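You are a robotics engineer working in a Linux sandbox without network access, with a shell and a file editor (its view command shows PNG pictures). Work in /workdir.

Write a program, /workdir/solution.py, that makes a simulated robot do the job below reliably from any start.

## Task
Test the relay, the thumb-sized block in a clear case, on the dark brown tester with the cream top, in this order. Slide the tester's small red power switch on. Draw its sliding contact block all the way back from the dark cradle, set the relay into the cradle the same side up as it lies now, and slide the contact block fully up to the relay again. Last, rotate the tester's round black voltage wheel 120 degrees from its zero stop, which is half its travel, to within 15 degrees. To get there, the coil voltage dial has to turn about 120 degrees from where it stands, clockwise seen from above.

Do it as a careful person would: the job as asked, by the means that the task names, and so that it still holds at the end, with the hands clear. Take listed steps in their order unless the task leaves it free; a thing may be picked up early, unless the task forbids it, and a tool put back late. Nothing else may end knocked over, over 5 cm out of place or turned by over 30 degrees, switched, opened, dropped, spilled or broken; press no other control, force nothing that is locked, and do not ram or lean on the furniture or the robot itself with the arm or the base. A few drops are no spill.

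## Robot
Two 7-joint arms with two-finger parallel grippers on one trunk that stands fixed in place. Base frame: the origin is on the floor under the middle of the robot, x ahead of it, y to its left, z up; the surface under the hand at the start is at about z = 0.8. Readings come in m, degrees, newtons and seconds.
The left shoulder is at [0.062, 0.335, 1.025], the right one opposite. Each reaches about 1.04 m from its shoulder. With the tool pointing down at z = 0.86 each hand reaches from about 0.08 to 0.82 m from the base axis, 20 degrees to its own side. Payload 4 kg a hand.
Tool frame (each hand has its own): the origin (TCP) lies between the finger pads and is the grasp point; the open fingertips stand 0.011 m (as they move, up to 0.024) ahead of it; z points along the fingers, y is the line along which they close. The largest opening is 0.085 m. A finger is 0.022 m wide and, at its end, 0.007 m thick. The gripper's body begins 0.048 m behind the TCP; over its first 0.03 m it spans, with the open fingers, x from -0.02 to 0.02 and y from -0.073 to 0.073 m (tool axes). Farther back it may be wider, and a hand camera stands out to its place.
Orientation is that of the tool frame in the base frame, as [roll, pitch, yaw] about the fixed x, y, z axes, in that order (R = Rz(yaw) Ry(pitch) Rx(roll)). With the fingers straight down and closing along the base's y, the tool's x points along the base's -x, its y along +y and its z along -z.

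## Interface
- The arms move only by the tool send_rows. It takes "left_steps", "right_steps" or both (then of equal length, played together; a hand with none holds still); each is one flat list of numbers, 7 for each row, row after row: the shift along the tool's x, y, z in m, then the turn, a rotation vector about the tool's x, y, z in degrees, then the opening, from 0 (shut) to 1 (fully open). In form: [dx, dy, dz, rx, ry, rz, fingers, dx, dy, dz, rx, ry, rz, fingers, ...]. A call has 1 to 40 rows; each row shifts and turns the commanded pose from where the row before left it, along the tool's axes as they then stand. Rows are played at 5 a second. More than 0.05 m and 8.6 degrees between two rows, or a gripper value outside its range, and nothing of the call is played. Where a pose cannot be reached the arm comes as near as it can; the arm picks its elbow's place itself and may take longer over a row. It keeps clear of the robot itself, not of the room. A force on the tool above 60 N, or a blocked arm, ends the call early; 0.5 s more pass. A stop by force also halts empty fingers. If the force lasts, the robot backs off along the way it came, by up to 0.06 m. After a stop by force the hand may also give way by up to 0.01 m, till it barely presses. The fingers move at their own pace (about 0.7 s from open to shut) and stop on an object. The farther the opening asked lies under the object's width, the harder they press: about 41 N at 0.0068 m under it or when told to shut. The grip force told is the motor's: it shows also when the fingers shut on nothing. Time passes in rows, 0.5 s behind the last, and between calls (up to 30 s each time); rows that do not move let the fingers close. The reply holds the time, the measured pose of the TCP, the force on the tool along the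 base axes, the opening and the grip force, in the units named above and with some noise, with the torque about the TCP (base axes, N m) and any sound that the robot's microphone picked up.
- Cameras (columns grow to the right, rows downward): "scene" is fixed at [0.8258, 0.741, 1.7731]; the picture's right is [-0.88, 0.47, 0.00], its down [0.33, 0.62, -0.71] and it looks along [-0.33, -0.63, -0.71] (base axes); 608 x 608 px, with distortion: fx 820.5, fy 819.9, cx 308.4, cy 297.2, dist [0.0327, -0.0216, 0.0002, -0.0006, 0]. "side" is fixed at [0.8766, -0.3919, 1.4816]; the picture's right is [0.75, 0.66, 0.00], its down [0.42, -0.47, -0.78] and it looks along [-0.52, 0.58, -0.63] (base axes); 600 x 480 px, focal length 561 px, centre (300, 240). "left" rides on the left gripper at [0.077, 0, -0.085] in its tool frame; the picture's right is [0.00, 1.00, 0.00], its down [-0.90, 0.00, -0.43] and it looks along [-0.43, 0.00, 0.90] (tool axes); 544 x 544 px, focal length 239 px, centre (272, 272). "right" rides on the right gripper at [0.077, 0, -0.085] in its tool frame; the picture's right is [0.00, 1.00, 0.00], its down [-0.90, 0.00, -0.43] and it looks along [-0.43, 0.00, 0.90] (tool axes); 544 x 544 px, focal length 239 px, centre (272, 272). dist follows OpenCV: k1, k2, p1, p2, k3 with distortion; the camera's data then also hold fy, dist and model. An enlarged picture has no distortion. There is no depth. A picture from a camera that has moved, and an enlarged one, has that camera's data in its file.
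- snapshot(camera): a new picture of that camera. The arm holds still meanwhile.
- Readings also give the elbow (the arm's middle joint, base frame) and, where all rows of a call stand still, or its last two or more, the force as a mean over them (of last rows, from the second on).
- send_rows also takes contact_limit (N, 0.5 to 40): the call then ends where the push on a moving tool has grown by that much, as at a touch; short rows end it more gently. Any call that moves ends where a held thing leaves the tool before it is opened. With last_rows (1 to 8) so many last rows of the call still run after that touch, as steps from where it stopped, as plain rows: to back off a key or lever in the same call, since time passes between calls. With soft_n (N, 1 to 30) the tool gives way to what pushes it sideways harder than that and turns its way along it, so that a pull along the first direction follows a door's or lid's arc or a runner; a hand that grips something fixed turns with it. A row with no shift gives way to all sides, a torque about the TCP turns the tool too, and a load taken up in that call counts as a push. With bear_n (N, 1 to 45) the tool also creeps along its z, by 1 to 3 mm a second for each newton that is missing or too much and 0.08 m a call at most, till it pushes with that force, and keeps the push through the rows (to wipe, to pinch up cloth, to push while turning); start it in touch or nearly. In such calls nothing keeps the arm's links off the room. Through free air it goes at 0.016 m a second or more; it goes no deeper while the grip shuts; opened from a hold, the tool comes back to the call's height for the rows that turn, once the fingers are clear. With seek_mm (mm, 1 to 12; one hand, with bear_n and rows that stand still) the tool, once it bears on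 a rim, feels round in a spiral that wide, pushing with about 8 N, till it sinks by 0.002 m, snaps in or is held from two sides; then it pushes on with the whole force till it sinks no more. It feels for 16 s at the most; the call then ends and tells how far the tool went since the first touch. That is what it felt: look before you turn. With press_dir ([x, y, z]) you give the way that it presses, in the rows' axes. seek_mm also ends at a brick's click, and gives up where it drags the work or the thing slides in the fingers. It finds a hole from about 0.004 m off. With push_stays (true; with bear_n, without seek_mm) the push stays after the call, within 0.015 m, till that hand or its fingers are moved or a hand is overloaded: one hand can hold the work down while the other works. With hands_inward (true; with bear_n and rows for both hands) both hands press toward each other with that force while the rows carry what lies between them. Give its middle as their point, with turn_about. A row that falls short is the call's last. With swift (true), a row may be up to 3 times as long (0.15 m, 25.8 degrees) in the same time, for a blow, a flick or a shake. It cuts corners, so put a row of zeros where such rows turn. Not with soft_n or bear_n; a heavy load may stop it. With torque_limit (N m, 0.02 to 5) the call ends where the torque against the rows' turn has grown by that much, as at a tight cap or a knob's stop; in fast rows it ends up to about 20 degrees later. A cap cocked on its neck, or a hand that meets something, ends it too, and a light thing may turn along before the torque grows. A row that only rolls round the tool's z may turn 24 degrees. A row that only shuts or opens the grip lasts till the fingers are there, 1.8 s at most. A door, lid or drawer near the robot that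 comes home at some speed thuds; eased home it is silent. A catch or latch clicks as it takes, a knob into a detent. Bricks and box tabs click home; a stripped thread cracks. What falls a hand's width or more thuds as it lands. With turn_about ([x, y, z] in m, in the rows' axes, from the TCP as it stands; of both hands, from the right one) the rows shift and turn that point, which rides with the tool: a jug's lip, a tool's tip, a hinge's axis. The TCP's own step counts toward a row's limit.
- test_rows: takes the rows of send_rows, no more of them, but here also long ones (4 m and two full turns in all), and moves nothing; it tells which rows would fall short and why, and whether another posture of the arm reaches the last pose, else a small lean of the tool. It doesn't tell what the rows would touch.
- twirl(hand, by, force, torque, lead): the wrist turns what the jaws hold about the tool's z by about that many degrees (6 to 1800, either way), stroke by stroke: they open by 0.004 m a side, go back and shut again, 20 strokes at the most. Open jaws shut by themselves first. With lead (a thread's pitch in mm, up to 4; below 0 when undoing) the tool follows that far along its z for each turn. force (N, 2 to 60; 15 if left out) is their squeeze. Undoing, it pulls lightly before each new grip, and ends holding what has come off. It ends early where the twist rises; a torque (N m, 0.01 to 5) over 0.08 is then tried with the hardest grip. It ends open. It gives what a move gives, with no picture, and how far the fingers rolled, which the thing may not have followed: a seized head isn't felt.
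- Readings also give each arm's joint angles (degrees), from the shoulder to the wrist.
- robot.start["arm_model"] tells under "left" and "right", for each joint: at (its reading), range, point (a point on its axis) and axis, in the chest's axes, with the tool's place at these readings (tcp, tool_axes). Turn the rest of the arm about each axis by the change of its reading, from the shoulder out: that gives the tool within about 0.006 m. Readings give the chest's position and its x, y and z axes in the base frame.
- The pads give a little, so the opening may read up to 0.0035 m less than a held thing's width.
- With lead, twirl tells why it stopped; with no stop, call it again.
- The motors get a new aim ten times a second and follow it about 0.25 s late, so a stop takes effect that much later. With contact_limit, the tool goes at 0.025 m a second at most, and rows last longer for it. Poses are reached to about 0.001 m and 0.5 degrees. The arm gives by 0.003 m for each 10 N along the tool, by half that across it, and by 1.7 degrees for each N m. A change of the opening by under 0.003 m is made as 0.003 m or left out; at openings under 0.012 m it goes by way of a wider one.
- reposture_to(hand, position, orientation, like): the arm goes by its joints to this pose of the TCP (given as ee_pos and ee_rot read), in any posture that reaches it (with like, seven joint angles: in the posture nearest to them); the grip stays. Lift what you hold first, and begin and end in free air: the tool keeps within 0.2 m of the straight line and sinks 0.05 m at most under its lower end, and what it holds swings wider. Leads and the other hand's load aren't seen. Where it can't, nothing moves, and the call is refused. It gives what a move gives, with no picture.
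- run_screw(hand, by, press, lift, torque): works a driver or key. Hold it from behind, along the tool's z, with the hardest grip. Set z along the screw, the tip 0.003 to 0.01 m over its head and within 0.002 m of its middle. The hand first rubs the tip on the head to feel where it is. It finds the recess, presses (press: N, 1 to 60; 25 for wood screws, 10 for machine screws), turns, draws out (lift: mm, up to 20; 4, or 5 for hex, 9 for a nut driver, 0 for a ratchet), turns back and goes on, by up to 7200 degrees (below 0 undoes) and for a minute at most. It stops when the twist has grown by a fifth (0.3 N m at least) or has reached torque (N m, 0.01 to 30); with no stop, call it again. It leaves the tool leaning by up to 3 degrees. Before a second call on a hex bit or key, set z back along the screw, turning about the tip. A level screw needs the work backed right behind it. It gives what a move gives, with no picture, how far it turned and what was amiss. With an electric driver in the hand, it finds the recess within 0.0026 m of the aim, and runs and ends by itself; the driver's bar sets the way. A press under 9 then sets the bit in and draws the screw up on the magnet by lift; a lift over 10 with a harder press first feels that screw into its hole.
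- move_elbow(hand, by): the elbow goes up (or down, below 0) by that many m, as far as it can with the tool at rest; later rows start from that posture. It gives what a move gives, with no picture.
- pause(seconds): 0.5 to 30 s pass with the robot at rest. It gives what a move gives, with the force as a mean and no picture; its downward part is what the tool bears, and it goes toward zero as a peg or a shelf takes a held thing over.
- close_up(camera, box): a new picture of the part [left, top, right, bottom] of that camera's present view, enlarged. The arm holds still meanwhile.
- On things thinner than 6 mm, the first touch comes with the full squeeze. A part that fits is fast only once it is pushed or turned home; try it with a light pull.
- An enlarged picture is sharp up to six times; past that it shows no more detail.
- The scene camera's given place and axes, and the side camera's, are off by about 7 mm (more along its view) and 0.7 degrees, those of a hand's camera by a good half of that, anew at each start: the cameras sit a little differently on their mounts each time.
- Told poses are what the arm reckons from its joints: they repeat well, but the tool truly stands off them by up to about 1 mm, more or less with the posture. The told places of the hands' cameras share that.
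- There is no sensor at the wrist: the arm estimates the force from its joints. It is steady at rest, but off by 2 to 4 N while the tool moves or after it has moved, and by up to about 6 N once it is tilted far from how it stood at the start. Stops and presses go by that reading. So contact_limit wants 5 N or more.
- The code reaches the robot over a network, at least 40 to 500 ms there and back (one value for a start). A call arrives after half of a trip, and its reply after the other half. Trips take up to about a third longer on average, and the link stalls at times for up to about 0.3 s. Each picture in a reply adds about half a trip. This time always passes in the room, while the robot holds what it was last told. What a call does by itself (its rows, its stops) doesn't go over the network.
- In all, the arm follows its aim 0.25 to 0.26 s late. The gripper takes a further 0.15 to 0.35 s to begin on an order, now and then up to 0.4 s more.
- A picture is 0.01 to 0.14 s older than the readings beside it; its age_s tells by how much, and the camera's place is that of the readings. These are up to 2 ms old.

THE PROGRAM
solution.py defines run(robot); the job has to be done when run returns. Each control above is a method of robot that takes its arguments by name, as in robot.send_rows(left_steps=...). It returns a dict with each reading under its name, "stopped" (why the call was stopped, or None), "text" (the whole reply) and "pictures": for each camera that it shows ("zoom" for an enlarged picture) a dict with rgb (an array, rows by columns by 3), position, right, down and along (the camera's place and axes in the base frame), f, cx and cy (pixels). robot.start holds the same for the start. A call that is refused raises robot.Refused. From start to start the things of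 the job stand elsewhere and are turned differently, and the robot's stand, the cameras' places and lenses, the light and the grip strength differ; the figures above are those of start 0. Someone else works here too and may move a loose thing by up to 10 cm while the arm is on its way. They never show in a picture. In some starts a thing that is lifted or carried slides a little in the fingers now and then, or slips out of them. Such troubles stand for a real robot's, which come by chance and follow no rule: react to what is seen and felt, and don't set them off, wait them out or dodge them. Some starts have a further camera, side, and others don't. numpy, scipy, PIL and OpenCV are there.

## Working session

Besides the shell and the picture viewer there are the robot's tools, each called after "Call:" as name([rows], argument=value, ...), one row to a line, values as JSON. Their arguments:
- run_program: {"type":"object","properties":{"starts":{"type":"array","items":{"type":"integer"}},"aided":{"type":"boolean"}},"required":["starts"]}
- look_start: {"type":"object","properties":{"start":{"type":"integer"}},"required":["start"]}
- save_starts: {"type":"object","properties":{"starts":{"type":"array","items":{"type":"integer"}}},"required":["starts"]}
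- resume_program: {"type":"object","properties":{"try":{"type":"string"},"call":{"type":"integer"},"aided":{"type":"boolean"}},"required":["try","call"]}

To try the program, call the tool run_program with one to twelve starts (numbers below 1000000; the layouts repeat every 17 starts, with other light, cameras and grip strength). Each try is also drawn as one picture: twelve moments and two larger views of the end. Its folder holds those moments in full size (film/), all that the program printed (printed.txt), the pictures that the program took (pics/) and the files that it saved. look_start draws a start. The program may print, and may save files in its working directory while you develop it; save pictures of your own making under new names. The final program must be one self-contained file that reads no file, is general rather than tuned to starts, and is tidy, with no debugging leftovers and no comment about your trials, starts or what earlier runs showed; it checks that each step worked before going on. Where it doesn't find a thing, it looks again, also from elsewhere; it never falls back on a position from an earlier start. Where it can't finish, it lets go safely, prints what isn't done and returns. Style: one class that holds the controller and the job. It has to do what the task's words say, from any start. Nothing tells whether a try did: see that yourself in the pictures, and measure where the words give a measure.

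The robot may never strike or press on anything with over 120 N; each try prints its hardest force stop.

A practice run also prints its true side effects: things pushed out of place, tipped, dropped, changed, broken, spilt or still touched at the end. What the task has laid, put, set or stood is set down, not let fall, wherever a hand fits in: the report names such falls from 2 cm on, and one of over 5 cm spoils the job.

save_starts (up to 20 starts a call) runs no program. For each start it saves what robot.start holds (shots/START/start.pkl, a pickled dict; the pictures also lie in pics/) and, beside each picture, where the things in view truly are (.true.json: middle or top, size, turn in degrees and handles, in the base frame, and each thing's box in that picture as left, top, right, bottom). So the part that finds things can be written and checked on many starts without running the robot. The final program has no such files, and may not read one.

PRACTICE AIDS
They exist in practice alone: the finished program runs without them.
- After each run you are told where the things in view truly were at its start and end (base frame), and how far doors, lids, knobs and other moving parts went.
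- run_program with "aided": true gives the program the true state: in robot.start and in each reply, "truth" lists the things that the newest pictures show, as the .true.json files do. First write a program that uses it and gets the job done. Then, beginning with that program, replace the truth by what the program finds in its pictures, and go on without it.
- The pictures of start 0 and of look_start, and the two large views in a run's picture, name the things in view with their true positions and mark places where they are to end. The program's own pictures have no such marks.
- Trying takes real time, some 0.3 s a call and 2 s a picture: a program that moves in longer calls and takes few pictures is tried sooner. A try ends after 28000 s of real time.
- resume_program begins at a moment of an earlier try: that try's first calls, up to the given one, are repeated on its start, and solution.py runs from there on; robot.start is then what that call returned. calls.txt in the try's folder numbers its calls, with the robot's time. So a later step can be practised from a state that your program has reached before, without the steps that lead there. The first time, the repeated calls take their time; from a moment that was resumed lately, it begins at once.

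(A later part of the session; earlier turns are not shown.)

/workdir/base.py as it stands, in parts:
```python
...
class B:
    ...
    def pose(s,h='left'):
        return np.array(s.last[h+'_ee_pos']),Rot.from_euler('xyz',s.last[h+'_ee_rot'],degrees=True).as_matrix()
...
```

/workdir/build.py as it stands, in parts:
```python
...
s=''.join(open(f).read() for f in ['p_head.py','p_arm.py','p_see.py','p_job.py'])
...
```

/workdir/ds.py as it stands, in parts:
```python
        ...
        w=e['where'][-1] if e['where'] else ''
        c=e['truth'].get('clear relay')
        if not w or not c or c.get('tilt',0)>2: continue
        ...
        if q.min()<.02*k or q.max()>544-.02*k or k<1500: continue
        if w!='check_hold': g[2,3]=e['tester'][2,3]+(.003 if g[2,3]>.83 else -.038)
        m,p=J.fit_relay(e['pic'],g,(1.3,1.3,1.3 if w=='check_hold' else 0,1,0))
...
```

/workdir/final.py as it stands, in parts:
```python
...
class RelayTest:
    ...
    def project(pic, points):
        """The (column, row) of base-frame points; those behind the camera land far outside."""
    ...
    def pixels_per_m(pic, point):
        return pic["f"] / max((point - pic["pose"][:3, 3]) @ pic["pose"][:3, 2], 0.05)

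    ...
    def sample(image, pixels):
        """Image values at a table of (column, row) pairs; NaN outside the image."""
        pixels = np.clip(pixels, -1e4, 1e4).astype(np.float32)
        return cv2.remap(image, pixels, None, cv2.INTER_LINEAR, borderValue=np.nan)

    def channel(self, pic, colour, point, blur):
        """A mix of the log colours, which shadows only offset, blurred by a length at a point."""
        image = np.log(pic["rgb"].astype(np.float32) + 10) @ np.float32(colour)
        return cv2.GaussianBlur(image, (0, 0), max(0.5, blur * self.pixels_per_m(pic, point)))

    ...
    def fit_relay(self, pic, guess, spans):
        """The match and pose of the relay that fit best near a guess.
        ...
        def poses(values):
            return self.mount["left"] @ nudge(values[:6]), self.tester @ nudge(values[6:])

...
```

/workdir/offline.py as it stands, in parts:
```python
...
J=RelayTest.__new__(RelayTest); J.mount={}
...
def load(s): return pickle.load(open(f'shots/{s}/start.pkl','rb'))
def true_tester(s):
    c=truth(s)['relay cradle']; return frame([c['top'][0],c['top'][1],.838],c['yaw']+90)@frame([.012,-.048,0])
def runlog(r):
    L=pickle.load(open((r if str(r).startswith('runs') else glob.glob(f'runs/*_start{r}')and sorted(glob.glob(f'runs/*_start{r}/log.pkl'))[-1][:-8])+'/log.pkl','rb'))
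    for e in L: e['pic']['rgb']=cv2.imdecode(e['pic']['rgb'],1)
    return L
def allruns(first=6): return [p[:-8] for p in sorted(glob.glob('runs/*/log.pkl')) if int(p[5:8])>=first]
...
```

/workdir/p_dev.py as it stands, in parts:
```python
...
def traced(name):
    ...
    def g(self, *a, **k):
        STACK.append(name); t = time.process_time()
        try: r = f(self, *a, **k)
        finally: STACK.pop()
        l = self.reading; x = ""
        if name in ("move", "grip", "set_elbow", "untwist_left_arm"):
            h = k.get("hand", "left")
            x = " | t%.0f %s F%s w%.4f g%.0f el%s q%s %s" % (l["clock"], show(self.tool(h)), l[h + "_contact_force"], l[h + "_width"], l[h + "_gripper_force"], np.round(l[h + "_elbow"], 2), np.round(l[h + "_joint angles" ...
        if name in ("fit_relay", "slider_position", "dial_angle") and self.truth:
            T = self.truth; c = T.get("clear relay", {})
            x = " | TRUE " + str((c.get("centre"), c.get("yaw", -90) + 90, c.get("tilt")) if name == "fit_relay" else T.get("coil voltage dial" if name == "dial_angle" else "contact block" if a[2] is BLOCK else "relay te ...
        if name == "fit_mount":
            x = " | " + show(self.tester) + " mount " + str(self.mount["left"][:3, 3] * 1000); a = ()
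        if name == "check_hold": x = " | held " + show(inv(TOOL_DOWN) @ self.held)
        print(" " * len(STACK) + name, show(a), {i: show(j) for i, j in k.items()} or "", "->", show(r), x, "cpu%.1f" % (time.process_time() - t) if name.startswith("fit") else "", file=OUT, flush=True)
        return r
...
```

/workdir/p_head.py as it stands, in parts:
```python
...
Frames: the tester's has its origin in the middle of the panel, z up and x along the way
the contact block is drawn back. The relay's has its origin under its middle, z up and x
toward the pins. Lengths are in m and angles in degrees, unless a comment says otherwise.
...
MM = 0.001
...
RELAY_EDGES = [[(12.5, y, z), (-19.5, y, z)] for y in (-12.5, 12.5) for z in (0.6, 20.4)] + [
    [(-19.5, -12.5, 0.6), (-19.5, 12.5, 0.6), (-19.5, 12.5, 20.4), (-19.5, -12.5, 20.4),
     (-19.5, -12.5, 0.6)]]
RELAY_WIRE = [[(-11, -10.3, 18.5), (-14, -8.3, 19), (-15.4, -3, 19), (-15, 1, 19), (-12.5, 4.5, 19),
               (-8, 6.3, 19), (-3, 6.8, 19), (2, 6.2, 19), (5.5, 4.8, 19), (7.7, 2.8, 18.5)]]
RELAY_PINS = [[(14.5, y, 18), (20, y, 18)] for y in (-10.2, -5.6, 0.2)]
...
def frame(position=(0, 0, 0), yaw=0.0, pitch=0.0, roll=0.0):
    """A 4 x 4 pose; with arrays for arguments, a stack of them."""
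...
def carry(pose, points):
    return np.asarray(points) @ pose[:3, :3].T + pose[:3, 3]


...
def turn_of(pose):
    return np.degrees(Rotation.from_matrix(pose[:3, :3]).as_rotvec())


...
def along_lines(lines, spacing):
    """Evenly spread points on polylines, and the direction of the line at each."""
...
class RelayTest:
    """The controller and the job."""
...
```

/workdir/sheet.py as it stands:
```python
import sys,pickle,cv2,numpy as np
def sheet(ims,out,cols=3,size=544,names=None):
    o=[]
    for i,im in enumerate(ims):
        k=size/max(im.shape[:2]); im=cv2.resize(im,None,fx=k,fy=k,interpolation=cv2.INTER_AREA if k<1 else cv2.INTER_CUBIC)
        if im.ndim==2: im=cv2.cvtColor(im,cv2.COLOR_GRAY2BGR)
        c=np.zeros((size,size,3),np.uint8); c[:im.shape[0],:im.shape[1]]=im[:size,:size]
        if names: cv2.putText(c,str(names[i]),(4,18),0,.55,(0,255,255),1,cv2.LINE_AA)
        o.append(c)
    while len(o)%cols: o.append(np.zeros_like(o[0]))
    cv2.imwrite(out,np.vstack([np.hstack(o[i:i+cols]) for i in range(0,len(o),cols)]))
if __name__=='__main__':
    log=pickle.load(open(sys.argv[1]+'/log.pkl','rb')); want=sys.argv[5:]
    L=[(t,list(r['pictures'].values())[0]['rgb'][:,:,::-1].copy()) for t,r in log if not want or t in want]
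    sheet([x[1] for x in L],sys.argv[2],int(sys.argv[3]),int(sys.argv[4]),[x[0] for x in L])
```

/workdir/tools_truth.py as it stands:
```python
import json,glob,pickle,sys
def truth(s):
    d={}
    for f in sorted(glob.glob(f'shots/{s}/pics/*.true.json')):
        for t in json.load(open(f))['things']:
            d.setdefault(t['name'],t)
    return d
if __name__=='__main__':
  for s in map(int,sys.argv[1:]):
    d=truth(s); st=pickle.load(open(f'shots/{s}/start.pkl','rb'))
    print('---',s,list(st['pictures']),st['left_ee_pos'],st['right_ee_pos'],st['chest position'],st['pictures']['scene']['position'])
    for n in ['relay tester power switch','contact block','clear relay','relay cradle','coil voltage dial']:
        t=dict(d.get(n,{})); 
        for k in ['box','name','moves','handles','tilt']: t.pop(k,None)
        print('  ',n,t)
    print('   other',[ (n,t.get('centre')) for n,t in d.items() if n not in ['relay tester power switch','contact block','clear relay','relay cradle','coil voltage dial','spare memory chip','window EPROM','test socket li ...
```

View /workdir/v/s.png

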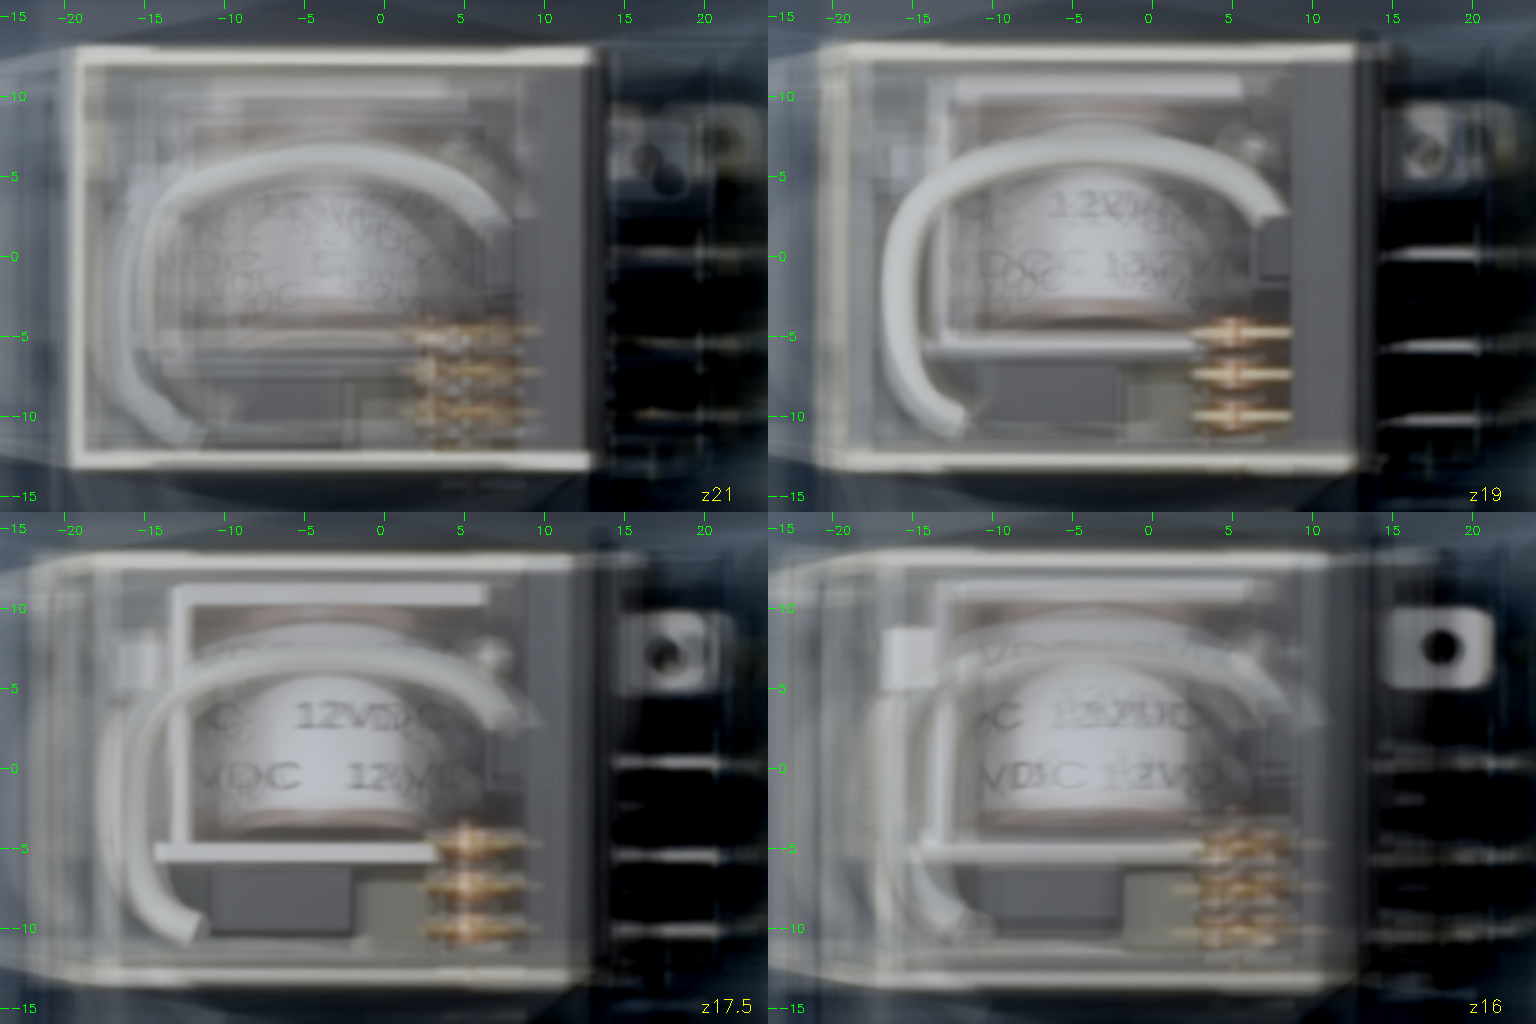

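```bash
cd /workdir && cat > t10.py <<'E'
from offline import *
D=pickle.load(open('ds.pkl','rb'))
LUM=(.6,.4,0); OR=(2,0,-2)
F={'top sides':([[(12.5,y,20.4),(-19.5,y,20.4)] for y in(-12.5,12.5)],LUM),
'top rear':([[(-19.5,-12.5,20.4),(-19.5,12.5,20.4)]],LUM),
'bot sides':([[(12.5,y,.6),(-19.5,y,.6)] for y in(-12.5,12.5)],LUM),
'bot rear':([[(-19.5,-12.5,.6),(-19.5,12.5,.6)]],LUM),
'vert':([[(-19.5,y,.6),(-19.5,y,20.4)] for y in(-12.5,12.5)],LUM),
'wire old':(RELAY_WIRE,LUM),
'wire':([[(x,y,19) for x,y in((8,2.8),(5,5.2),(0,6.7),(-4,6.9),(-9,6.2),(-13,4.3),(-15.3,1),(-15.8,-3),(-14.8,-7.5),(-12,-10.3))]],LUM),
'yoke y11':([[(6,11,17.5),(-12.7,11,17.5)]],LUM),
'yoke x':([[(-12.7,11,17.5),(-12.7,-5.3,17.5)]],LUM),
'yoke y-5':([[(-14,-5.3,17.5),(3,-5.3,17.5)]],LUM),
'pins':(RELAY_PINS,LUM),
'contacts':([[(3,y,19),(8.5,y,19)] for y in(-4.7,-7.4,-10)],LUM),
'contacts or':([[(3,y,19),(8.5,y,19)] for y in(-4.7,-7.4,-10)],OR),
'cross or':([[(5.2,-4,18.3),(5.2,-11,18.3)]],OR),
'cross lum':([[(5.2,-4,18.3),(5.2,-11,18.3)]],LUM),
'base dark':([[(13.6,-12,21),(13.6,12,21)]],(-.6,-.4,0)),
'coil rim':([[(-9,-3.5,16),(1,-3.5,16)]],OR),
'coil rim dark':([[(-9,-3.9,17),(1,-3.9,17)]],(-.6,-.4,0)),
}
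def resp(pic,pose,lines,col,blur,marg):
    p,t=along_lines(lines,1.5); mid=pose[:3,3]; im=J.channel(pic,col,mid,blur*MM)
    on=J.project(pic,carry(pose,p*MM))[None]; ah=J.project(pic,carry(pose,(p+t)*MM))[None]
    ac=(ah-on)[...,::-1]*(1,-1); ac*=marg*MM*J.pixels_per_m(pic,mid)/(norm(ac,axis=-1,keepdims=True)+1e-6)
    l=J.sample(im,on); s=[np.tanh((l-J.sample(im,on+k*ac))/.35) for k in(1,-1)]
    return np.nan_to_num((s[0]+s[1])/2).mean()
for blur,marg in((.3,1.42),(.7,2.0)):
  print(blur,marg)
  for n,(lines,col) in F.items():
    o=''
    for kind in('bench','hand','cradle','far'):
        v=[resp(d['pic'],d['pose'],lines,col,blur,marg) for d in D if d['kind']==kind]
        o+='  %s %5.2f %5.2f'%(kind,np.min(v),np.median(v))
    print('%-14s'%n,o)
E
python3 t10.py
```

```text
0.3 1.42
top sides        bench  0.78  0.87  hand  0.70  0.90  cradle  0.36  0.51  far  0.29  0.44
top rear         bench  0.71  0.87  hand  0.21  0.83  cradle  0.53  0.75  far  0.25  0.65
bot sides        bench  0.04  0.29  hand -0.06  0.43  cradle  0.06  0.43  far  0.02  0.43
bot rear         bench -0.23  0.04  hand  0.08  0.92  cradle -0.19  0.31  far -0.16  0.57
vert             bench  0.09  0.46  hand  0.26  0.48  cradle -0.43  0.00  far -0.53 -0.16
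wire old         bench  0.27  0.60  hand -0.01  0.40  cradle  0.24  0.45  far  0.14  0.36
wire             bench  0.32  0.71  hand  0.19  0.52  cradle  0.49  0.65  far  0.30  0.55
yoke y11         bench -0.14  0.66  hand  0.08  0.48  cradle  0.40  0.68  far  0.24  0.52
yoke x           bench  0.13  0.44  hand  0.10  0.30  cradle  0.45  0.65  far  0.02  0.57
yoke y-5         bench  0.40  0.90  hand  0.77  0.87  cradle  0.87  0.93  far  0.70  0.91
pins             bench  0.52  0.97  hand  0.38  0.60  cradle  0.44  0.93  far  0.37  0.93
contacts         bench  0.51  0.81  hand  0.59  0.80  cradle  0.50  0.88  far  0.48  0.85
contacts or      bench -0.72  0.83  hand  0.81  0.93  cradle -0.88 -0.59  far -0.89 -0.59
cross or         bench -0.37  0.27  hand  0.28  0.75  cradle -0.54  0.03  far -0.59  0.03
cross lum        bench  0.23  0.57  hand  0.10  0.52  cradle  0.23  0.57  far -0.00  0.38
base dark        bench -0.24  0.04  hand -0.46  0.37  cradle -0.14  0.35  far -0.29  0.33
coil rim         bench -0.03  0.38  hand -0.01  0.19  cradle -0.22  0.19  far -0.15  0.30
coil rim dark    bench  0.40  0.91  hand  0.56  0.77  cradle  0.78  0.95  far  0.52  0.93
0.7 2.0
top sides        bench  0.61  0.71  hand  0.44  0.61  cradle  0.16  0.38  far  0.16  0.38
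top rear         bench  0.52  0.71  hand  0.36  0.66  cradle  0.11  0.55  far  0.17  0.43
bot sides        bench -0.14  0.33  hand -0.01  0.38  cradle  0.10  0.30  far  0.12  0.30
bot rear         bench -0.31 -0.02  hand  0.05  0.61  cradle -0.29  0.23  far -0.23  0.46
vert             bench  0.16  0.51  hand  0.41  0.48  cradle -0.29 -0.04  far -0.50 -0.16
wire old         bench  0.29  0.60  hand -0.05  0.37  cradle  0.27  0.40  far  0.19  0.35
wire             bench  0.38  0.65  hand  0.03  0.40  cradle  0.49  0.61  far  0.30  0.54
yoke y11         bench -0.17  0.34  hand -0.24  0.27  cradle  0.22  0.34  far  0.10  0.33
yoke x           bench  0.11  0.30  hand  0.06  0.21  cradle  0.30  0.50  far  0.10  0.44
yoke y-5         bench  0.28  0.57  hand  0.53  0.60  cradle  0.46  0.63  far  0.31  0.63
pins             bench  0.43  0.88  hand  0.24  0.56  cradle  0.34  0.66  far  0.37  0.72
contacts         bench  0.17  0.35  hand  0.20  0.35  cradle  0.14  0.24  far  0.11  0.27
contacts or      bench -0.08  0.47  hand  0.41  0.54  cradle -0.21  0.00  far -0.28 -0.09
cross or         bench  0.04  0.56  hand  0.57  0.79  cradle -0.12  0.28  far -0.31  0.21
cross lum        bench  0.22  0.56  hand  0.24  0.54  cradle  0.25  0.33  far  0.16  0.28
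base dark        bench -0.22 -0.03  hand -0.21  0.22  cradle  0.06  0.33  far -0.10  0.33
coil rim         bench -0.05  0.37  hand  0.04  0.18  cradle -0.03  0.23  far  0.00  0.25
coil rim dark    bench  0.24  0.60  hand  0.37  0.55  cradle  0.25  0.51  far  0.17  0.51
```

```bash
cd /workdir && nproc && cat > t11.py <<'E'
from offline import *
from multiprocessing import Pool
cv2.setNumThreads(1)
D=pickle.load(open('ds.pkl','rb'))
top=[[(12.5,-12.5,20.4),(-19.5,-12.5,20.4),(-19.5,12.5,20.4),(12.5,12.5,20.4)]]
bot=[[(x,y,.6) for x,y,_ in top[0]]]
vert=[[(-19.5,y,.6),(-19.5,y,20.4)] for y in(-12.5,12.5)]
wire=[[(x,y,19) for x,y in((8,2.8),(5,5.2),(0,6.7),(-4,6.9),(-9,6.2),(-13,4.3),(-15.3,1),(-15.8,-3),(-14.8,-7.5),(-12,-10.3))]]
yoke=[[(6,11,17.5),(-12.7,11,17.5),(-12.7,-5.3,17.5),(3,-5.3,17.5)]]
con=[[(3,y,19),(8.5,y,19)] for y in(-4.7,-7.4,-10)]
MODELS={'old':RELAY_EDGES+RELAY_WIRE+RELAY_PINS,'all':top+bot+vert+wire+yoke+con+RELAY_PINS,'nov':top+bot+wire+yoke+con+RELAY_PINS,'top':top+wire+yoke+con+RELAY_PINS,'top2':top+wire+yoke+con*2+RELAY_PINS*2}
def mk(lines,mix):
  def relay_match(self,pic,poses,blur):
        points, tangents = along_lines(lines, 4.0 if blur > 0.5 else 2.0)
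        middle = poses[:, :3, 3].mean(0)
        image = self.channel(pic, (0.6, 0.4, 0), middle, blur * MM)
        margin = (1.0 + 1.4 * blur) * MM * self.pixels_per_m(pic, middle)
        model = np.vstack([points, points + tangents]).T * MM
        match = []
        for part in np.array_split(poses, len(poses) // 2000 + 1):
            placed = (part[:, :3, :3] @ model + part[:, :3, 3:]).transpose(0, 2, 1)
            on, ahead = np.split(self.project(pic, placed), 2, axis=1)
            across = (ahead - on)[..., ::-1] * (1, -1)
            across *= margin / (norm(across, axis=-1, keepdims=True) + 1e-6)
            line = self.sample(image, on)
            sides = [np.tanh((line - self.sample(image, on + s * across)) / mix[1]) for s in (1, -1)]
            match.append(np.nan_to_num((1-mix[0])*(sides[0] + sides[1])/2+mix[0]*np.minimum(*sides)).mean(1))
        return np.concatenate(match)
  return relay_match
def job(a):
    name,mix,i=a; d=D[i]; RelayTest.relay_match=mk(MODELS[name],mix); rs=np.random.RandomState(i)
    pic,p=d['pic'],d['pose']
    t=J.fit_relay(pic,p,(1,1,1 if d['kind']=='hand' else 0,1,0))[0]
    if d['kind']=='hand':
        g=p@frame(rs.uniform(-1,1,3)*(.006,0,.006),0,rs.uniform(-10,10)); m,q=J.fit_relay(pic,g,(12,1.3,15,0,30))
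        f=max(J.fit_relay(pic,p@frame(o),(5,1.3,5,0,30))[0] for o in((0,0,-.014),(.012,0,0),(-.012,0,0),(.012,0,-.014),(-.012,0,.014)))
    else:
        g=p@frame(rs.uniform(-1,1,3)*(.009,.009,0),rs.uniform(0,360)); m,q=J.fit_relay(pic,g,(12,12,0,180,0))
        f=max(J.fit_relay(pic,p@frame(yaw=180),(12,12,0,150,0))[0],*[J.fit_relay(pic,p@frame((x,y,0)),(5,5,0,30,0))[0] for x,y in((.011,0),(-.011,0),(0,.011),(0,-.011))])
    ok=norm((q-p)[:3,3])<.003 and norm(turn_of(inv(p)@q))<6
    return t,f,ok
if __name__=='__main__':
  with Pool(8) as P:
    for name,mix in [('old',(0,.35)),('all',(0,.35)),('nov',(0,.35)),('top',(0,.35)),('top2',(0,.35)),('nov',(1,.35)),('nov',(.5,.35)),('nov',(0,.15)),('nov',(.5,.15)),('top2',(.5,.15))]:
        R=np.array(P.map(job,[(name,mix,i) for i in range(len(D))]),float); o=''
        for kind in('bench','hand','cradle','far'):
            r=R[[d['kind']==kind for d in D]]
            o+=' | %s t %.2f %.2f f %.2f %.2f miss %d'%(kind,r[:,0].min(),np.median(r[:,0]),np.median(r[:,1]),r[:,1].max(),(r[:,2]==0).sum())
        print(name,mix,o,flush=True)
E
OMP_NUM_THREADS=1 OPENBLAS_NUM_THREADS=1 timeout 570 python3 t11.py
```

```text
2
old (0, 0.35)  | bench t 0.41 0.59 f 0.41 0.51 miss 0 | hand t 0.36 0.65 f 0.46 0.51 miss 0 | cradle t 0.37 0.45 f 0.35 0.47 miss 0 | far t 0.32 0.39 f 0.35 0.46 miss 12
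all (0, 0.35)  | bench t 0.47 0.61 f 0.36 0.46 miss 0 | hand t 0.42 0.65 f 0.40 0.47 miss 0 | cradle t 0.47 0.53 f 0.29 0.41 miss 0 | far t 0.39 0.48 f 0.29 0.42 miss 0
nov (0, 0.35)  | bench t 0.50 0.62 f 0.34 0.44 miss 0 | hand t 0.43 0.66 f 0.43 0.53 miss 0 | cradle t 0.56 0.61 f 0.30 0.41 miss 0 | far t 0.46 0.57 f 0.30 0.41 miss 0
top (0, 0.35)  | bench t 0.69 0.78 f 0.40 0.45 miss 0 | hand t 0.60 0.72 f 0.50 0.57 miss 1 | cradle t 0.65 0.70 f 0.32 0.43 miss 0 | far t 0.50 0.64 f 0.29 0.46 miss 0
top2 (0, 0.35)  | bench t 0.72 0.79 f 0.38 0.49 miss 0 | hand t 0.64 0.72 f 0.50 0.56 miss 2 | cradle t 0.66 0.72 f 0.32 0.41 miss 0 | far t 0.55 0.68 f 0.30 0.45 miss 0
nov (1, 0.35)  | bench t 0.36 0.50 f 0.19 0.27 miss 0 | hand t 0.21 0.54 f 0.26 0.40 miss 1 | cradle t 0.31 0.42 f 0.08 0.19 miss 0 | far t 0.27 0.39 f 0.07 0.20 miss 0
nov (0.5, 0.35)  | bench t 0.43 0.56 f 0.26 0.35 miss 0 | hand t 0.32 0.61 f 0.34 0.46 miss 0 | cradle t 0.43 0.51 f 0.18 0.30 miss 0 | far t 0.36 0.48 f 0.17 0.30 miss 0
nov (0, 0.15)  | bench t 0.57 0.71 f 0.38 0.49 miss 0 | hand t 0.51 0.76 f 0.50 0.62 miss 0 | cradle t 0.64 0.69 f 0.35 0.46 miss 0 | far t 0.58 0.67 f 0.35 0.45 miss 0
nov (0.5, 0.15)  | bench t 0.50 0.64 f 0.28 0.40 miss 0 | hand t 0.38 0.70 f 0.40 0.53 miss 0 | cradle t 0.53 0.58 f 0.22 0.34 miss 0 | far t 0.48 0.57 f 0.20 0.34 miss 0
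```

```bash
cd /workdir && cat > t12.py <<'E'
from offline import *
for r in allruns(int(sys.argv[1]) if len(sys.argv)>1 else 1):
    try: L=runlog(r)
    except Exception as ex: continue
    last={};out=[]
    for i,e in enumerate(L):
        if 'where' not in e: break
        for n,x in e['truth'].items():
            p=x.get('centre') or x.get('top')
            if p is None: continue
            if n in last and norm(np.subtract(p,last[n]))>.006 and not(n=='clear relay' and (e['where'][-1:]==['check_hold'] or p[2]>.84)) and n not in('contact block','relay tester power switch'):
                out.append(f"{i}:{'/'.join(e['where'][-1:])} {n} {last[n]}->{p} yaw {x.get('yaw')} tilt {x.get('tilt')}")
            last[n]=p
    if out: print(r,*out,sep='\n    ')
E
python3 t12.py 6; grep -h "stopped" runs/00[6-9]*/trace.txt | sed 's/.*stopped/stopped/' | cut -c1-150 | sed 's/[0-9.]\+/N/g' | sort | uniq -c;  grep -v "fit_panel" runs/007_start1/trace.txt 2>/dev/null| sed -n '/grasp_relay/,$p' | cut -c1-330 | head -42
```

```text
runs/006_start1
    2: window EPROM [0.577, -0.068, 0.806]->[0.523, -0.068, 0.806] yaw -94.0 tilt 0
    2: spare memory chip [0.576, -0.118, 0.806]->[0.524, -0.118, 0.806] yaw -90.0 tilt 0
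    8:survey sprung relay contacts [0.606, 0.127, 0.852]->[0.625, 0.127, 0.852] yaw None tilt None
    11:approach_relay window EPROM [0.523, -0.068, 0.806]->[0.577, -0.068, 0.806] yaw -94.0 tilt 0
    11:approach_relay spare memory chip [0.524, -0.118, 0.806]->[0.576, -0.118, 0.806] yaw -82.0 tilt 0
    13:approach_relay clear relay [0.294, 0.049, 0.81]->[0.436, 0.12, 0.81] yaw 171.0 tilt 0
    17:check_hold window EPROM [0.577, -0.068, 0.806]->[0.523, -0.068, 0.806] yaw -94.0 tilt 0
    17:check_hold spare memory chip [0.576, -0.118, 0.806]->[0.524, -0.118, 0.806] yaw -90.0 tilt 0
    20:survey sprung relay contacts [0.625, 0.127, 0.852]->[0.608, 0.127, 0.852] yaw None tilt None
runs/007_start0
    2: window EPROM [0.627, -0.068, 0.806]->[0.573, -0.068, 0.806] yaw -94.0 tilt 0
    2: spare memory chip [0.626, -0.118, 0.806]->[0.574, -0.118, 0.806] yaw -90.0 tilt 0
    8:survey sprung relay contacts [0.656, 0.127, 0.852]->[0.675, 0.127, 0.852] yaw None tilt None
    11:approach_relay window EPROM [0.573, -0.068, 0.806]->[0.627, -0.068, 0.806] yaw -94.0 tilt 0
    11:approach_relay spare memory chip [0.574, -0.118, 0.806]->[0.626, -0.118, 0.806] yaw -82.0 tilt 0
    13:check_hold window EPROM [0.627, -0.068, 0.806]->[0.573, -0.068, 0.806] yaw -94.0 tilt 0
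    13:check_hold spare memory chip [0.626, -0.118, 0.806]->[0.574, -0.118, 0.806] yaw -90.0 tilt 0
    16:survey sprung relay contacts [0.675, 0.127, 0.852]->[0.658, 0.127, 0.852] yaw None tilt None
runs/007_start10
    2: window EPROM [0.577, -0.018, 0.806]->[0.523, -0.018, 0.806] yaw -94.0 tilt 0
    2: spare memory chip [0.576, -0.068, 0.806]->[0.524, -0.068, 0.806] yaw -90.0 tilt 0
    8:survey sprung relay contacts [0.606, 0.177, 0.852]->[0.625, 0.177, 0.852] yaw None tilt None
    15:approach_relay spare memory chip [0.524, -0.068, 0.806]->[0.576, -0.068, 0.806] yaw -82.0 tilt 0
    15:approach_relay window EPROM [0.523, -0.018, 0.806]->[0.577, -0.018, 0.806] yaw -94.0 tilt 0
    18:check_hold window EPROM [0.577, -0.018, 0.806]->[0.523, -0.018, 0.806] yaw -94.0 tilt 0
    18:check_hold spare memory chip [0.576, -0.068, 0.806]->[0.524, -0.068, 0.806] yaw -90.0 tilt 0
    21:survey sprung relay contacts [0.625, 0.177, 0.852]->[0.608, 0.177, 0.852] yaw None tilt None
runs/007_start13
    2: window EPROM [0.55, -0.068, 0.806]->[0.523, -0.068, 0.806] yaw -94.0 tilt 0
    2: spare memory chip [0.524, -0.118, 0.806]->[0.55, -0.118, 0.806] yaw -98.0 tilt 0
    3: spare memory chip [0.55, -0.118, 0.806]->[0.524, -0.118, 0.806] yaw -90.0 tilt 0
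    8:survey sprung relay contacts [0.606, 0.127, 0.852]->[0.625, 0.127, 0.852] yaw None tilt None
    15:approach_relay spare memory chip [0.524, -0.118, 0.806]->[0.576, -0.118, 0.806] yaw -82.0 tilt 0
    15:approach_relay window EPROM [0.523, -0.068, 0.806]->[0.577, -0.068, 0.806] yaw -94.0 tilt 0
    18:check_hold window EPROM [0.577, -0.068, 0.806]->[0.523, -0.068, 0.806] yaw -94.0 tilt 0
    18:check_hold spare memory chip [0.576, -0.118, 0.806]->[0.524, -0.118, 0.806] yaw -90.0 tilt 0
    21:survey sprung relay contacts [0.625, 0.127, 0.852]->[0.607, 0.127, 0.852] yaw None tilt None
runs/007_start2
    2: window EPROM [0.55, -0.068, 0.806]->[0.523, -0.068, 0.806] yaw -94.0 tilt 0
    2: spare memory chip [0.576, -0.118, 0.806]->[0.524, -0.118, 0.806] yaw -90.0 tilt 0
    8:survey sprung relay contacts [0.606, 0.127, 0.852]->[0.625, 0.127, 0.852] yaw None tilt None
    11:approach_relay spare memory chip [0.524, -0.118, 0.806]->[0.576, -0.118, 0.806] yaw -82.0 tilt 0
    11:approach_relay window EPROM [0.523, -0.068, 0.806]->[0.577, -0.068, 0.806] yaw -94.0 tilt 0
    16:check_hold window EPROM [0.577, -0.068, 0.806]->[0.523, -0.068, 0.806] yaw -94.0 tilt 0
    16:check_hold spare memory chip [0.576, -0.118, 0.806]->[0.524, -0.118, 0.806] yaw -90.0 tilt 0
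    19:survey sprung relay contacts [0.625, 0.127, 0.852]->[0.608, 0.127, 0.852] yaw None tilt None
runs/007_start3
    8:survey sprung relay contacts [0.621, 0.165, 0.852]->[0.635, 0.179, 0.852] yaw None tilt None
    11:approach_relay window EPROM [0.701, -0.032, 0.806]->[0.739, 0.007, 0.806] yaw -48.0 tilt 0
    11:approach_relay spare memory chip [0.737, -0.066, 0.806]->[0.774, -0.029, 0.806] yaw -37.0 tilt 0
    14:check_hold window EPROM [0.739, 0.007, 0.806]->[0.701, -0.032, 0.806] yaw -49.0 tilt 0
    14:check_hold spare memory chip [0.774, -0.029, 0.806]->[0.737, -0.066, 0.806] yaw -45.0 tilt 0
    17:survey sprung relay contacts [0.635, 0.179, 0.852]->[0.622, 0.166, 0.852] yaw None tilt None
runs/007_start9
    8:survey sprung relay contacts [0.556, 0.177, 0.852]->[0.575, 0.177, 0.852] yaw None tilt None
runs/009_start11
    8:survey sprung relay contacts [0.656, 0.127, 0.852]->[0.675, 0.127, 0.852] yaw None tilt None
    15:approach_relay spare memory chip [0.574, -0.118, 0.806]->[0.626, -0.118, 0.806] yaw -82.0 tilt 0
    15:approach_relay window EPROM [0.573, -0.068, 0.806]->[0.627, -0.068, 0.806] yaw -94.0 tilt 0
    17:check_hold window EPROM [0.627, -0.068, 0.806]->[0.573, -0.068, 0.806] yaw -94.0 tilt 0
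    17:check_hold spare memory chip [0.626, -0.118, 0.806]->[0.574, -0.118, 0.806] yaw -90.0 tilt 0
    20:survey sprung relay contacts [0.675, 0.127, 0.852]->[0.658, 0.127, 0.852] yaw None tilt None
runs/009_start12
    6: window EPROM [0.577, -0.068, 0.806]->[0.523, -0.068, 0.806] yaw -94.0 tilt 0
    6: spare memory chip [0.576, -0.118, 0.806]->[0.524, -0.118, 0.806] yaw -90.0 tilt 0
    12:survey sprung relay contacts [0.606, 0.127, 0.852]->[0.625, 0.127, 0.852] yaw None tilt None
    15:approach_relay window EPROM [0.523, -0.068, 0.806]->[0.577, -0.068, 0.806] yaw -94.0 tilt 0
    15:approach_relay spare memory chip [0.524, -0.118, 0.806]->[0.576, -0.118, 0.806] yaw -82.0 tilt 0
    18:check_hold window EPROM [0.577, -0.068, 0.806]->[0.523, -0.068, 0.806] yaw -94.0 tilt 0
    18:check_hold spare memory chip [0.576, -0.118, 0.806]->[0.524, -0.118, 0.806] yaw -90.0 tilt 0
    21:survey sprung relay contacts [0.625, 0.127, 0.852]->[0.608, 0.127, 0.852] yaw None tilt None
runs/009_start14
    2: window EPROM [0.577, -0.068, 0.806]->[0.523, -0.068, 0.806] yaw -94.0 tilt 0
    2: spare memory chip [0.576, -0.118, 0.806]->[0.524, -0.118, 0.806] yaw -90.0 tilt 0
    8:survey sprung relay contacts [0.606, 0.127, 0.852]->[0.625, 0.127, 0.852] yaw None tilt None
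    11:approach_relay window EPROM [0.523, -0.068, 0.806]->[0.577, -0.068, 0.806] yaw -94.0 tilt 0
    11:approach_relay spare memory chip [0.524, -0.118, 0.806]->[0.576, -0.118, 0.806] yaw -82.0 tilt 0
    15:check_hold window EPROM [0.577, -0.068, 0.806]->[0.523, -0.068, 0.806] yaw -94.0 tilt 0
    15:check_hold spare memory chip [0.576, -0.118, 0.806]->[0.524, -0.118, 0.806] yaw -90.0 tilt 0
    18:survey sprung relay contacts [0.625, 0.127, 0.852]->[0.608, 0.127, 0.852] yaw None tilt None
runs/009_start15
    2: window EPROM [0.55, -0.068, 0.806]->[0.523, -0.068, 0.806] yaw -94.0 tilt 0
    8:survey sprung relay contacts [0.606, 0.127, 0.852]->[0.625, 0.127, 0.852] yaw None tilt None
    11:approach_relay window EPROM [0.523, -0.068, 0.806]->[0.577, -0.068, 0.806] yaw -94.0 tilt 0
    11:approach_relay spare memory chip [0.524, -0.118, 0.806]->[0.576, -0.118, 0.806] yaw -82.0 tilt 0
    13:check_hold window EPROM [0.577, -0.068, 0.806]->[0.523, -0.068, 0.806] yaw -94.0 tilt 0
    13:check_hold spare memory chip [0.576, -0.118, 0.806]->[0.524, -0.118, 0.806] yaw -90.0 tilt 0
runs/009_start16
    2: window EPROM [0.577, -0.068, 0.806]->[0.523, -0.068, 0.806] yaw -94.0 tilt 0
    2: spare memory chip [0.576, -0.118, 0.806]->[0.524, -0.118, 0.806] yaw -90.0 tilt 0
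    8:survey sprung relay contacts [0.606, 0.127, 0.852]->[0.625, 0.127, 0.852] yaw None tilt None
    11:approach_relay window EPROM [0.523, -0.068, 0.806]->[0.577, -0.068, 0.806] yaw -94.0 tilt 0
    11:approach_relay spare memory chip [0.524, -0.118, 0.806]->[0.576, -0.118, 0.806] yaw -82.0 tilt 0
    13:check_hold window EPROM [0.577, -0.068, 0.806]->[0.523, -0.068, 0.806] yaw -94.0 tilt 0
    13:check_hold spare memory chip [0.576, -0.118, 0.806]->[0.524, -0.118, 0.806] yaw -90.0 tilt 0
    16:survey sprung relay contacts [0.625, 0.127, 0.852]->[0.608, 0.127, 0.852] yaw None tilt None
runs/009_start4
    2: window EPROM [0.577, -0.068, 0.806]->[0.523, -0.068, 0.806] yaw -94.0 tilt 0
    2: spare memory chip [0.576, -0.118, 0.806]->[0.55, -0.118, 0.806] yaw -98.0 tilt 0
    3: spare memory chip [0.55, -0.118, 0.806]->[0.524, -0.118, 0.806] yaw -90.0 tilt 0
    8:survey sprung relay contacts [0.606, 0.127, 0.852]->[0.625, 0.127, 0.852] yaw None tilt None
    11:approach_relay window EPROM [0.523, -0.068, 0.806]->[0.577, -0.068, 0.806] yaw -94.0 tilt 0
    11:approach_relay spare memory chip [0.524, -0.118, 0.806]->[0.576, -0.118, 0.806] yaw -82.0 tilt 0
    14:check_hold window EPROM [0.577, -0.068, 0.806]->[0.523, -0.068, 0.806] yaw -94.0 tilt 0
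    14:check_hold spare memory chip [0.576, -0.118, 0.806]->[0.524, -0.118, 0.806] yaw -90.0 tilt 0
runs/009_start5
    12:survey sprung relay contacts [0.606, 0.127, 0.852]->[0.625, 0.127, 0.852] yaw None tilt None
    15:approach_relay window EPROM [0.523, -0.068, 0.806]->[0.577, -0.068, 0.806] yaw -94.0 tilt 0
    15:approach_relay spare memory chip [0.524, -0.118, 0.806]->[0.576, -0.118, 0.806] yaw -82.0 tilt 0
    18:check_hold window EPROM [0.577, -0.068, 0.806]->[0.523, -0.068, 0.806] yaw -94.0 tilt 0
    18:check_hold spare memory chip [0.576, -0.118, 0.806]->[0.524, -0.118, 0.806] yaw -90.0 tilt 0
    21:survey sprung relay contacts [0.625, 0.127, 0.852]->[0.608, 0.127, 0.852] yaw None tilt None
runs/009_start6
    2: window EPROM [0.577, -0.068, 0.806]->[0.523, -0.068, 0.806] yaw -94.0 tilt 0
    2: spare memory chip [0.576, -0.118, 0.806]->[0.55, -0.118, 0.806] yaw -98.0 tilt 0
    3: spare memory chip [0.55, -0.118, 0.806]->[0.524, -0.118, 0.806] yaw -90.0 tilt 0
    8:survey sprung relay contacts [0.606, 0.127, 0.852]->[0.625, 0.127, 0.852] yaw None tilt None
    15:approach_relay window EPROM [0.523, -0.068, 0.806]->[0.577, -0.068, 0.806] yaw -94.0 tilt 0
    15:approach_relay spare memory chip [0.524, -0.118, 0.806]->[0.576, -0.118, 0.806] yaw -82.0 tilt 0
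    17:check_hold window EPROM [0.577, -0.068, 0.806]->[0.523, -0.068, 0.806] yaw -94.0 tilt 0
    17:check_hold spare memory chip [0.576, -0.118, 0.806]->[0.524, -0.118, 0.806] yaw -90.0 tilt 0
    20:survey sprung relay contacts [0.625, 0.127, 0.852]->[0.608, 0.127, 0.852] yaw None tilt None
runs/009_start7
    8:survey sprung relay contacts [0.606, 0.127, 0.852]->[0.625, 0.127, 0.852] yaw None tilt None
    11:approach_relay window EPROM [0.523, -0.068, 0.806]->[0.577, -0.068, 0.806] yaw -94.0 tilt 0
    11:approach_relay spare memory chip [0.524, -0.118, 0.806]->[0.576, -0.118, 0.806] yaw -82.0 tilt 0
    14:check_hold window EPROM [0.577, -0.068, 0.806]->[0.523, -0.068, 0.806] yaw -94.0 tilt 0
    14:check_hold spare memory chip [0.576, -0.118, 0.806]->[0.524, -0.118, 0.806] yaw -90.0 tilt 0
    17:survey sprung relay contacts [0.625, 0.127, 0.852]->[0.608, 0.127, 0.852] yaw None tilt None
runs/009_start8
    2: window EPROM [0.577, -0.068, 0.806]->[0.523, -0.068, 0.806] yaw -94.0 tilt 0
    2: spare memory chip [0.576, -0.118, 0.806]->[0.524, -0.118, 0.806] yaw -90.0 tilt 0
    8:survey sprung relay contacts [0.606, 0.127, 0.852]->[0.625, 0.127, 0.852] yaw None tilt None
    11:approach_relay window EPROM [0.523, -0.068, 0.806]->[0.577, -0.068, 0.806] yaw -94.0 tilt 0
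    11:approach_relay spare memory chip [0.524, -0.118, 0.806]->[0.576, -0.118, 0.806] yaw -82.0 tilt 0
    14:check_hold window EPROM [0.577, -0.068, 0.806]->[0.523, -0.068, 0.806] yaw -94.0 tilt 0
    14:check_hold spare memory chip [0.576, -0.118, 0.806]->[0.524, -0.118, 0.806] yaw -90.0 tilt 0
    17:survey sprung relay contacts [0.625, 0.127, 0.852]->[0.608, 0.127, 0.852] yaw None tilt None
runs/009_start9
    8:survey sprung relay contacts [0.556, 0.177, 0.852]->[0.575, 0.177, 0.852] yaw None tilt None
    11:approach_relay spare memory chip [0.474, -0.068, 0.806]->[0.526, -0.068, 0.806] yaw -82.0 tilt 0
    11:approach_relay window EPROM [0.473, -0.018, 0.806]->[0.527, -0.018, 0.806] yaw -94.0 tilt 0
    13:check_hold window EPROM [0.527, -0.018, 0.806]->[0.473, -0.018, 0.806] yaw -94.0 tilt 0
    13:check_hold spare memory chip [0.526, -0.068, 0.806]->[0.474, -0.068, 0.806] yaw -90.0 tilt 0
    16:survey sprung relay contacts [0.575, 0.177, 0.852]->[0.558, 0.177, 0.852] yaw None tilt None
      1 stopped in row N (left hand): the force on the tool changed by as much as was asked; the commanded pose now lies on the row's line, as far along as t
      8 stopped in row N (left hand): the force on the tool changed by as much as was asked; the commanded pose now lies on the row's line, as far along as th
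```

```bash
cd /workdir && cat > t12.py <<'E'
from offline import *
for r in allruns(int(sys.argv[1]) if len(sys.argv)>1 else 1):
    L=runlog(r); s=int(r.split('start')[1]); out=[]
    last={n:x.get('centre') or x.get('top') for n,x in truth(s).items()} if s in starts else {}
    for i,e in enumerate(L):
        for n in ('clear relay','relay cradle'):
            x=e['truth'].get(n)
            if not x: continue
            p=x.get('centre') or x.get('top')
            if n in last and norm(np.subtract(p,last[n]))>.004 and not(n=='clear relay' and (e['where'][-1:]==['check_hold'] or p[2]>.84)):
                out.append(f"{i}:{'/'.join(e['where'][-1:])} {n} {last[n]}->{p} yaw {x.get('yaw')} tilt {x.get('tilt')}")
            last[n]=p
    if out: print(r,*out,sep='\n    ')
E
python3 t12.py 6; ls runs/006_start1; sed -n '40,75p' runs/006_start1/calls.txt | tr '\n' ';'; ls runs/006_start1/film
```

```text
runs/006_start1
    13:approach_relay clear relay [0.294, 0.049, 0.81]->[0.436, 0.12, 0.81] yaw 171.0 tilt 0
    15:approach_relay clear relay [0.436, 0.12, 0.81]->[0.439, 0.124, 0.81] yaw 173.0 tilt 0
calls.txt
film
film.png
log.pkl
pics
printed.txt
solution.py
40 63.8 s close_up;41 65.7 s send_rows;42 68.1 s send_rows;43 70.0 s send_rows;44 71.2 s send_rows;45 72.4 s send_rows;46 73.8 s send_rows;47 75.2 s send_rows;48 76.5 s send_rows;49 78.1 s send_rows;50 79.5 s send_rows;51 80.7 s send_rows;52 80.8 s close_up;53 82.3 s send_rows;54 82.4 s close_up;55 84.3 s send_rows;56 86.7 s send_rows;57 89.1 s send_rows;58 90.4 s send_rows;59 92.6 s send_rows;60 94.1 s send_rows;61 95.2 s send_rows;62 95.3 s close_up;63 97.2 s send_rows;64 99.4 s send_rows;65 101.7 s send_rows;66 102.9 s send_rows;67 104.1 s send_rows;68 105.2 s send_rows;69 108.7 s move_elbow;70 112.0 s send_rows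;71 112.1 s close_up;72 113.3 s send_rows;73 115.5 s send_rows;74 115.6 s close_up;75 117.0 s send_rows;00_0s.png
01_13s.png
02_25s.png
03_41s.png
04_52s.png
05_70s.png
06_81s.png
07_99s.png
08_112s.png
09_136s.png
10_152s.png
11_171s.png
```

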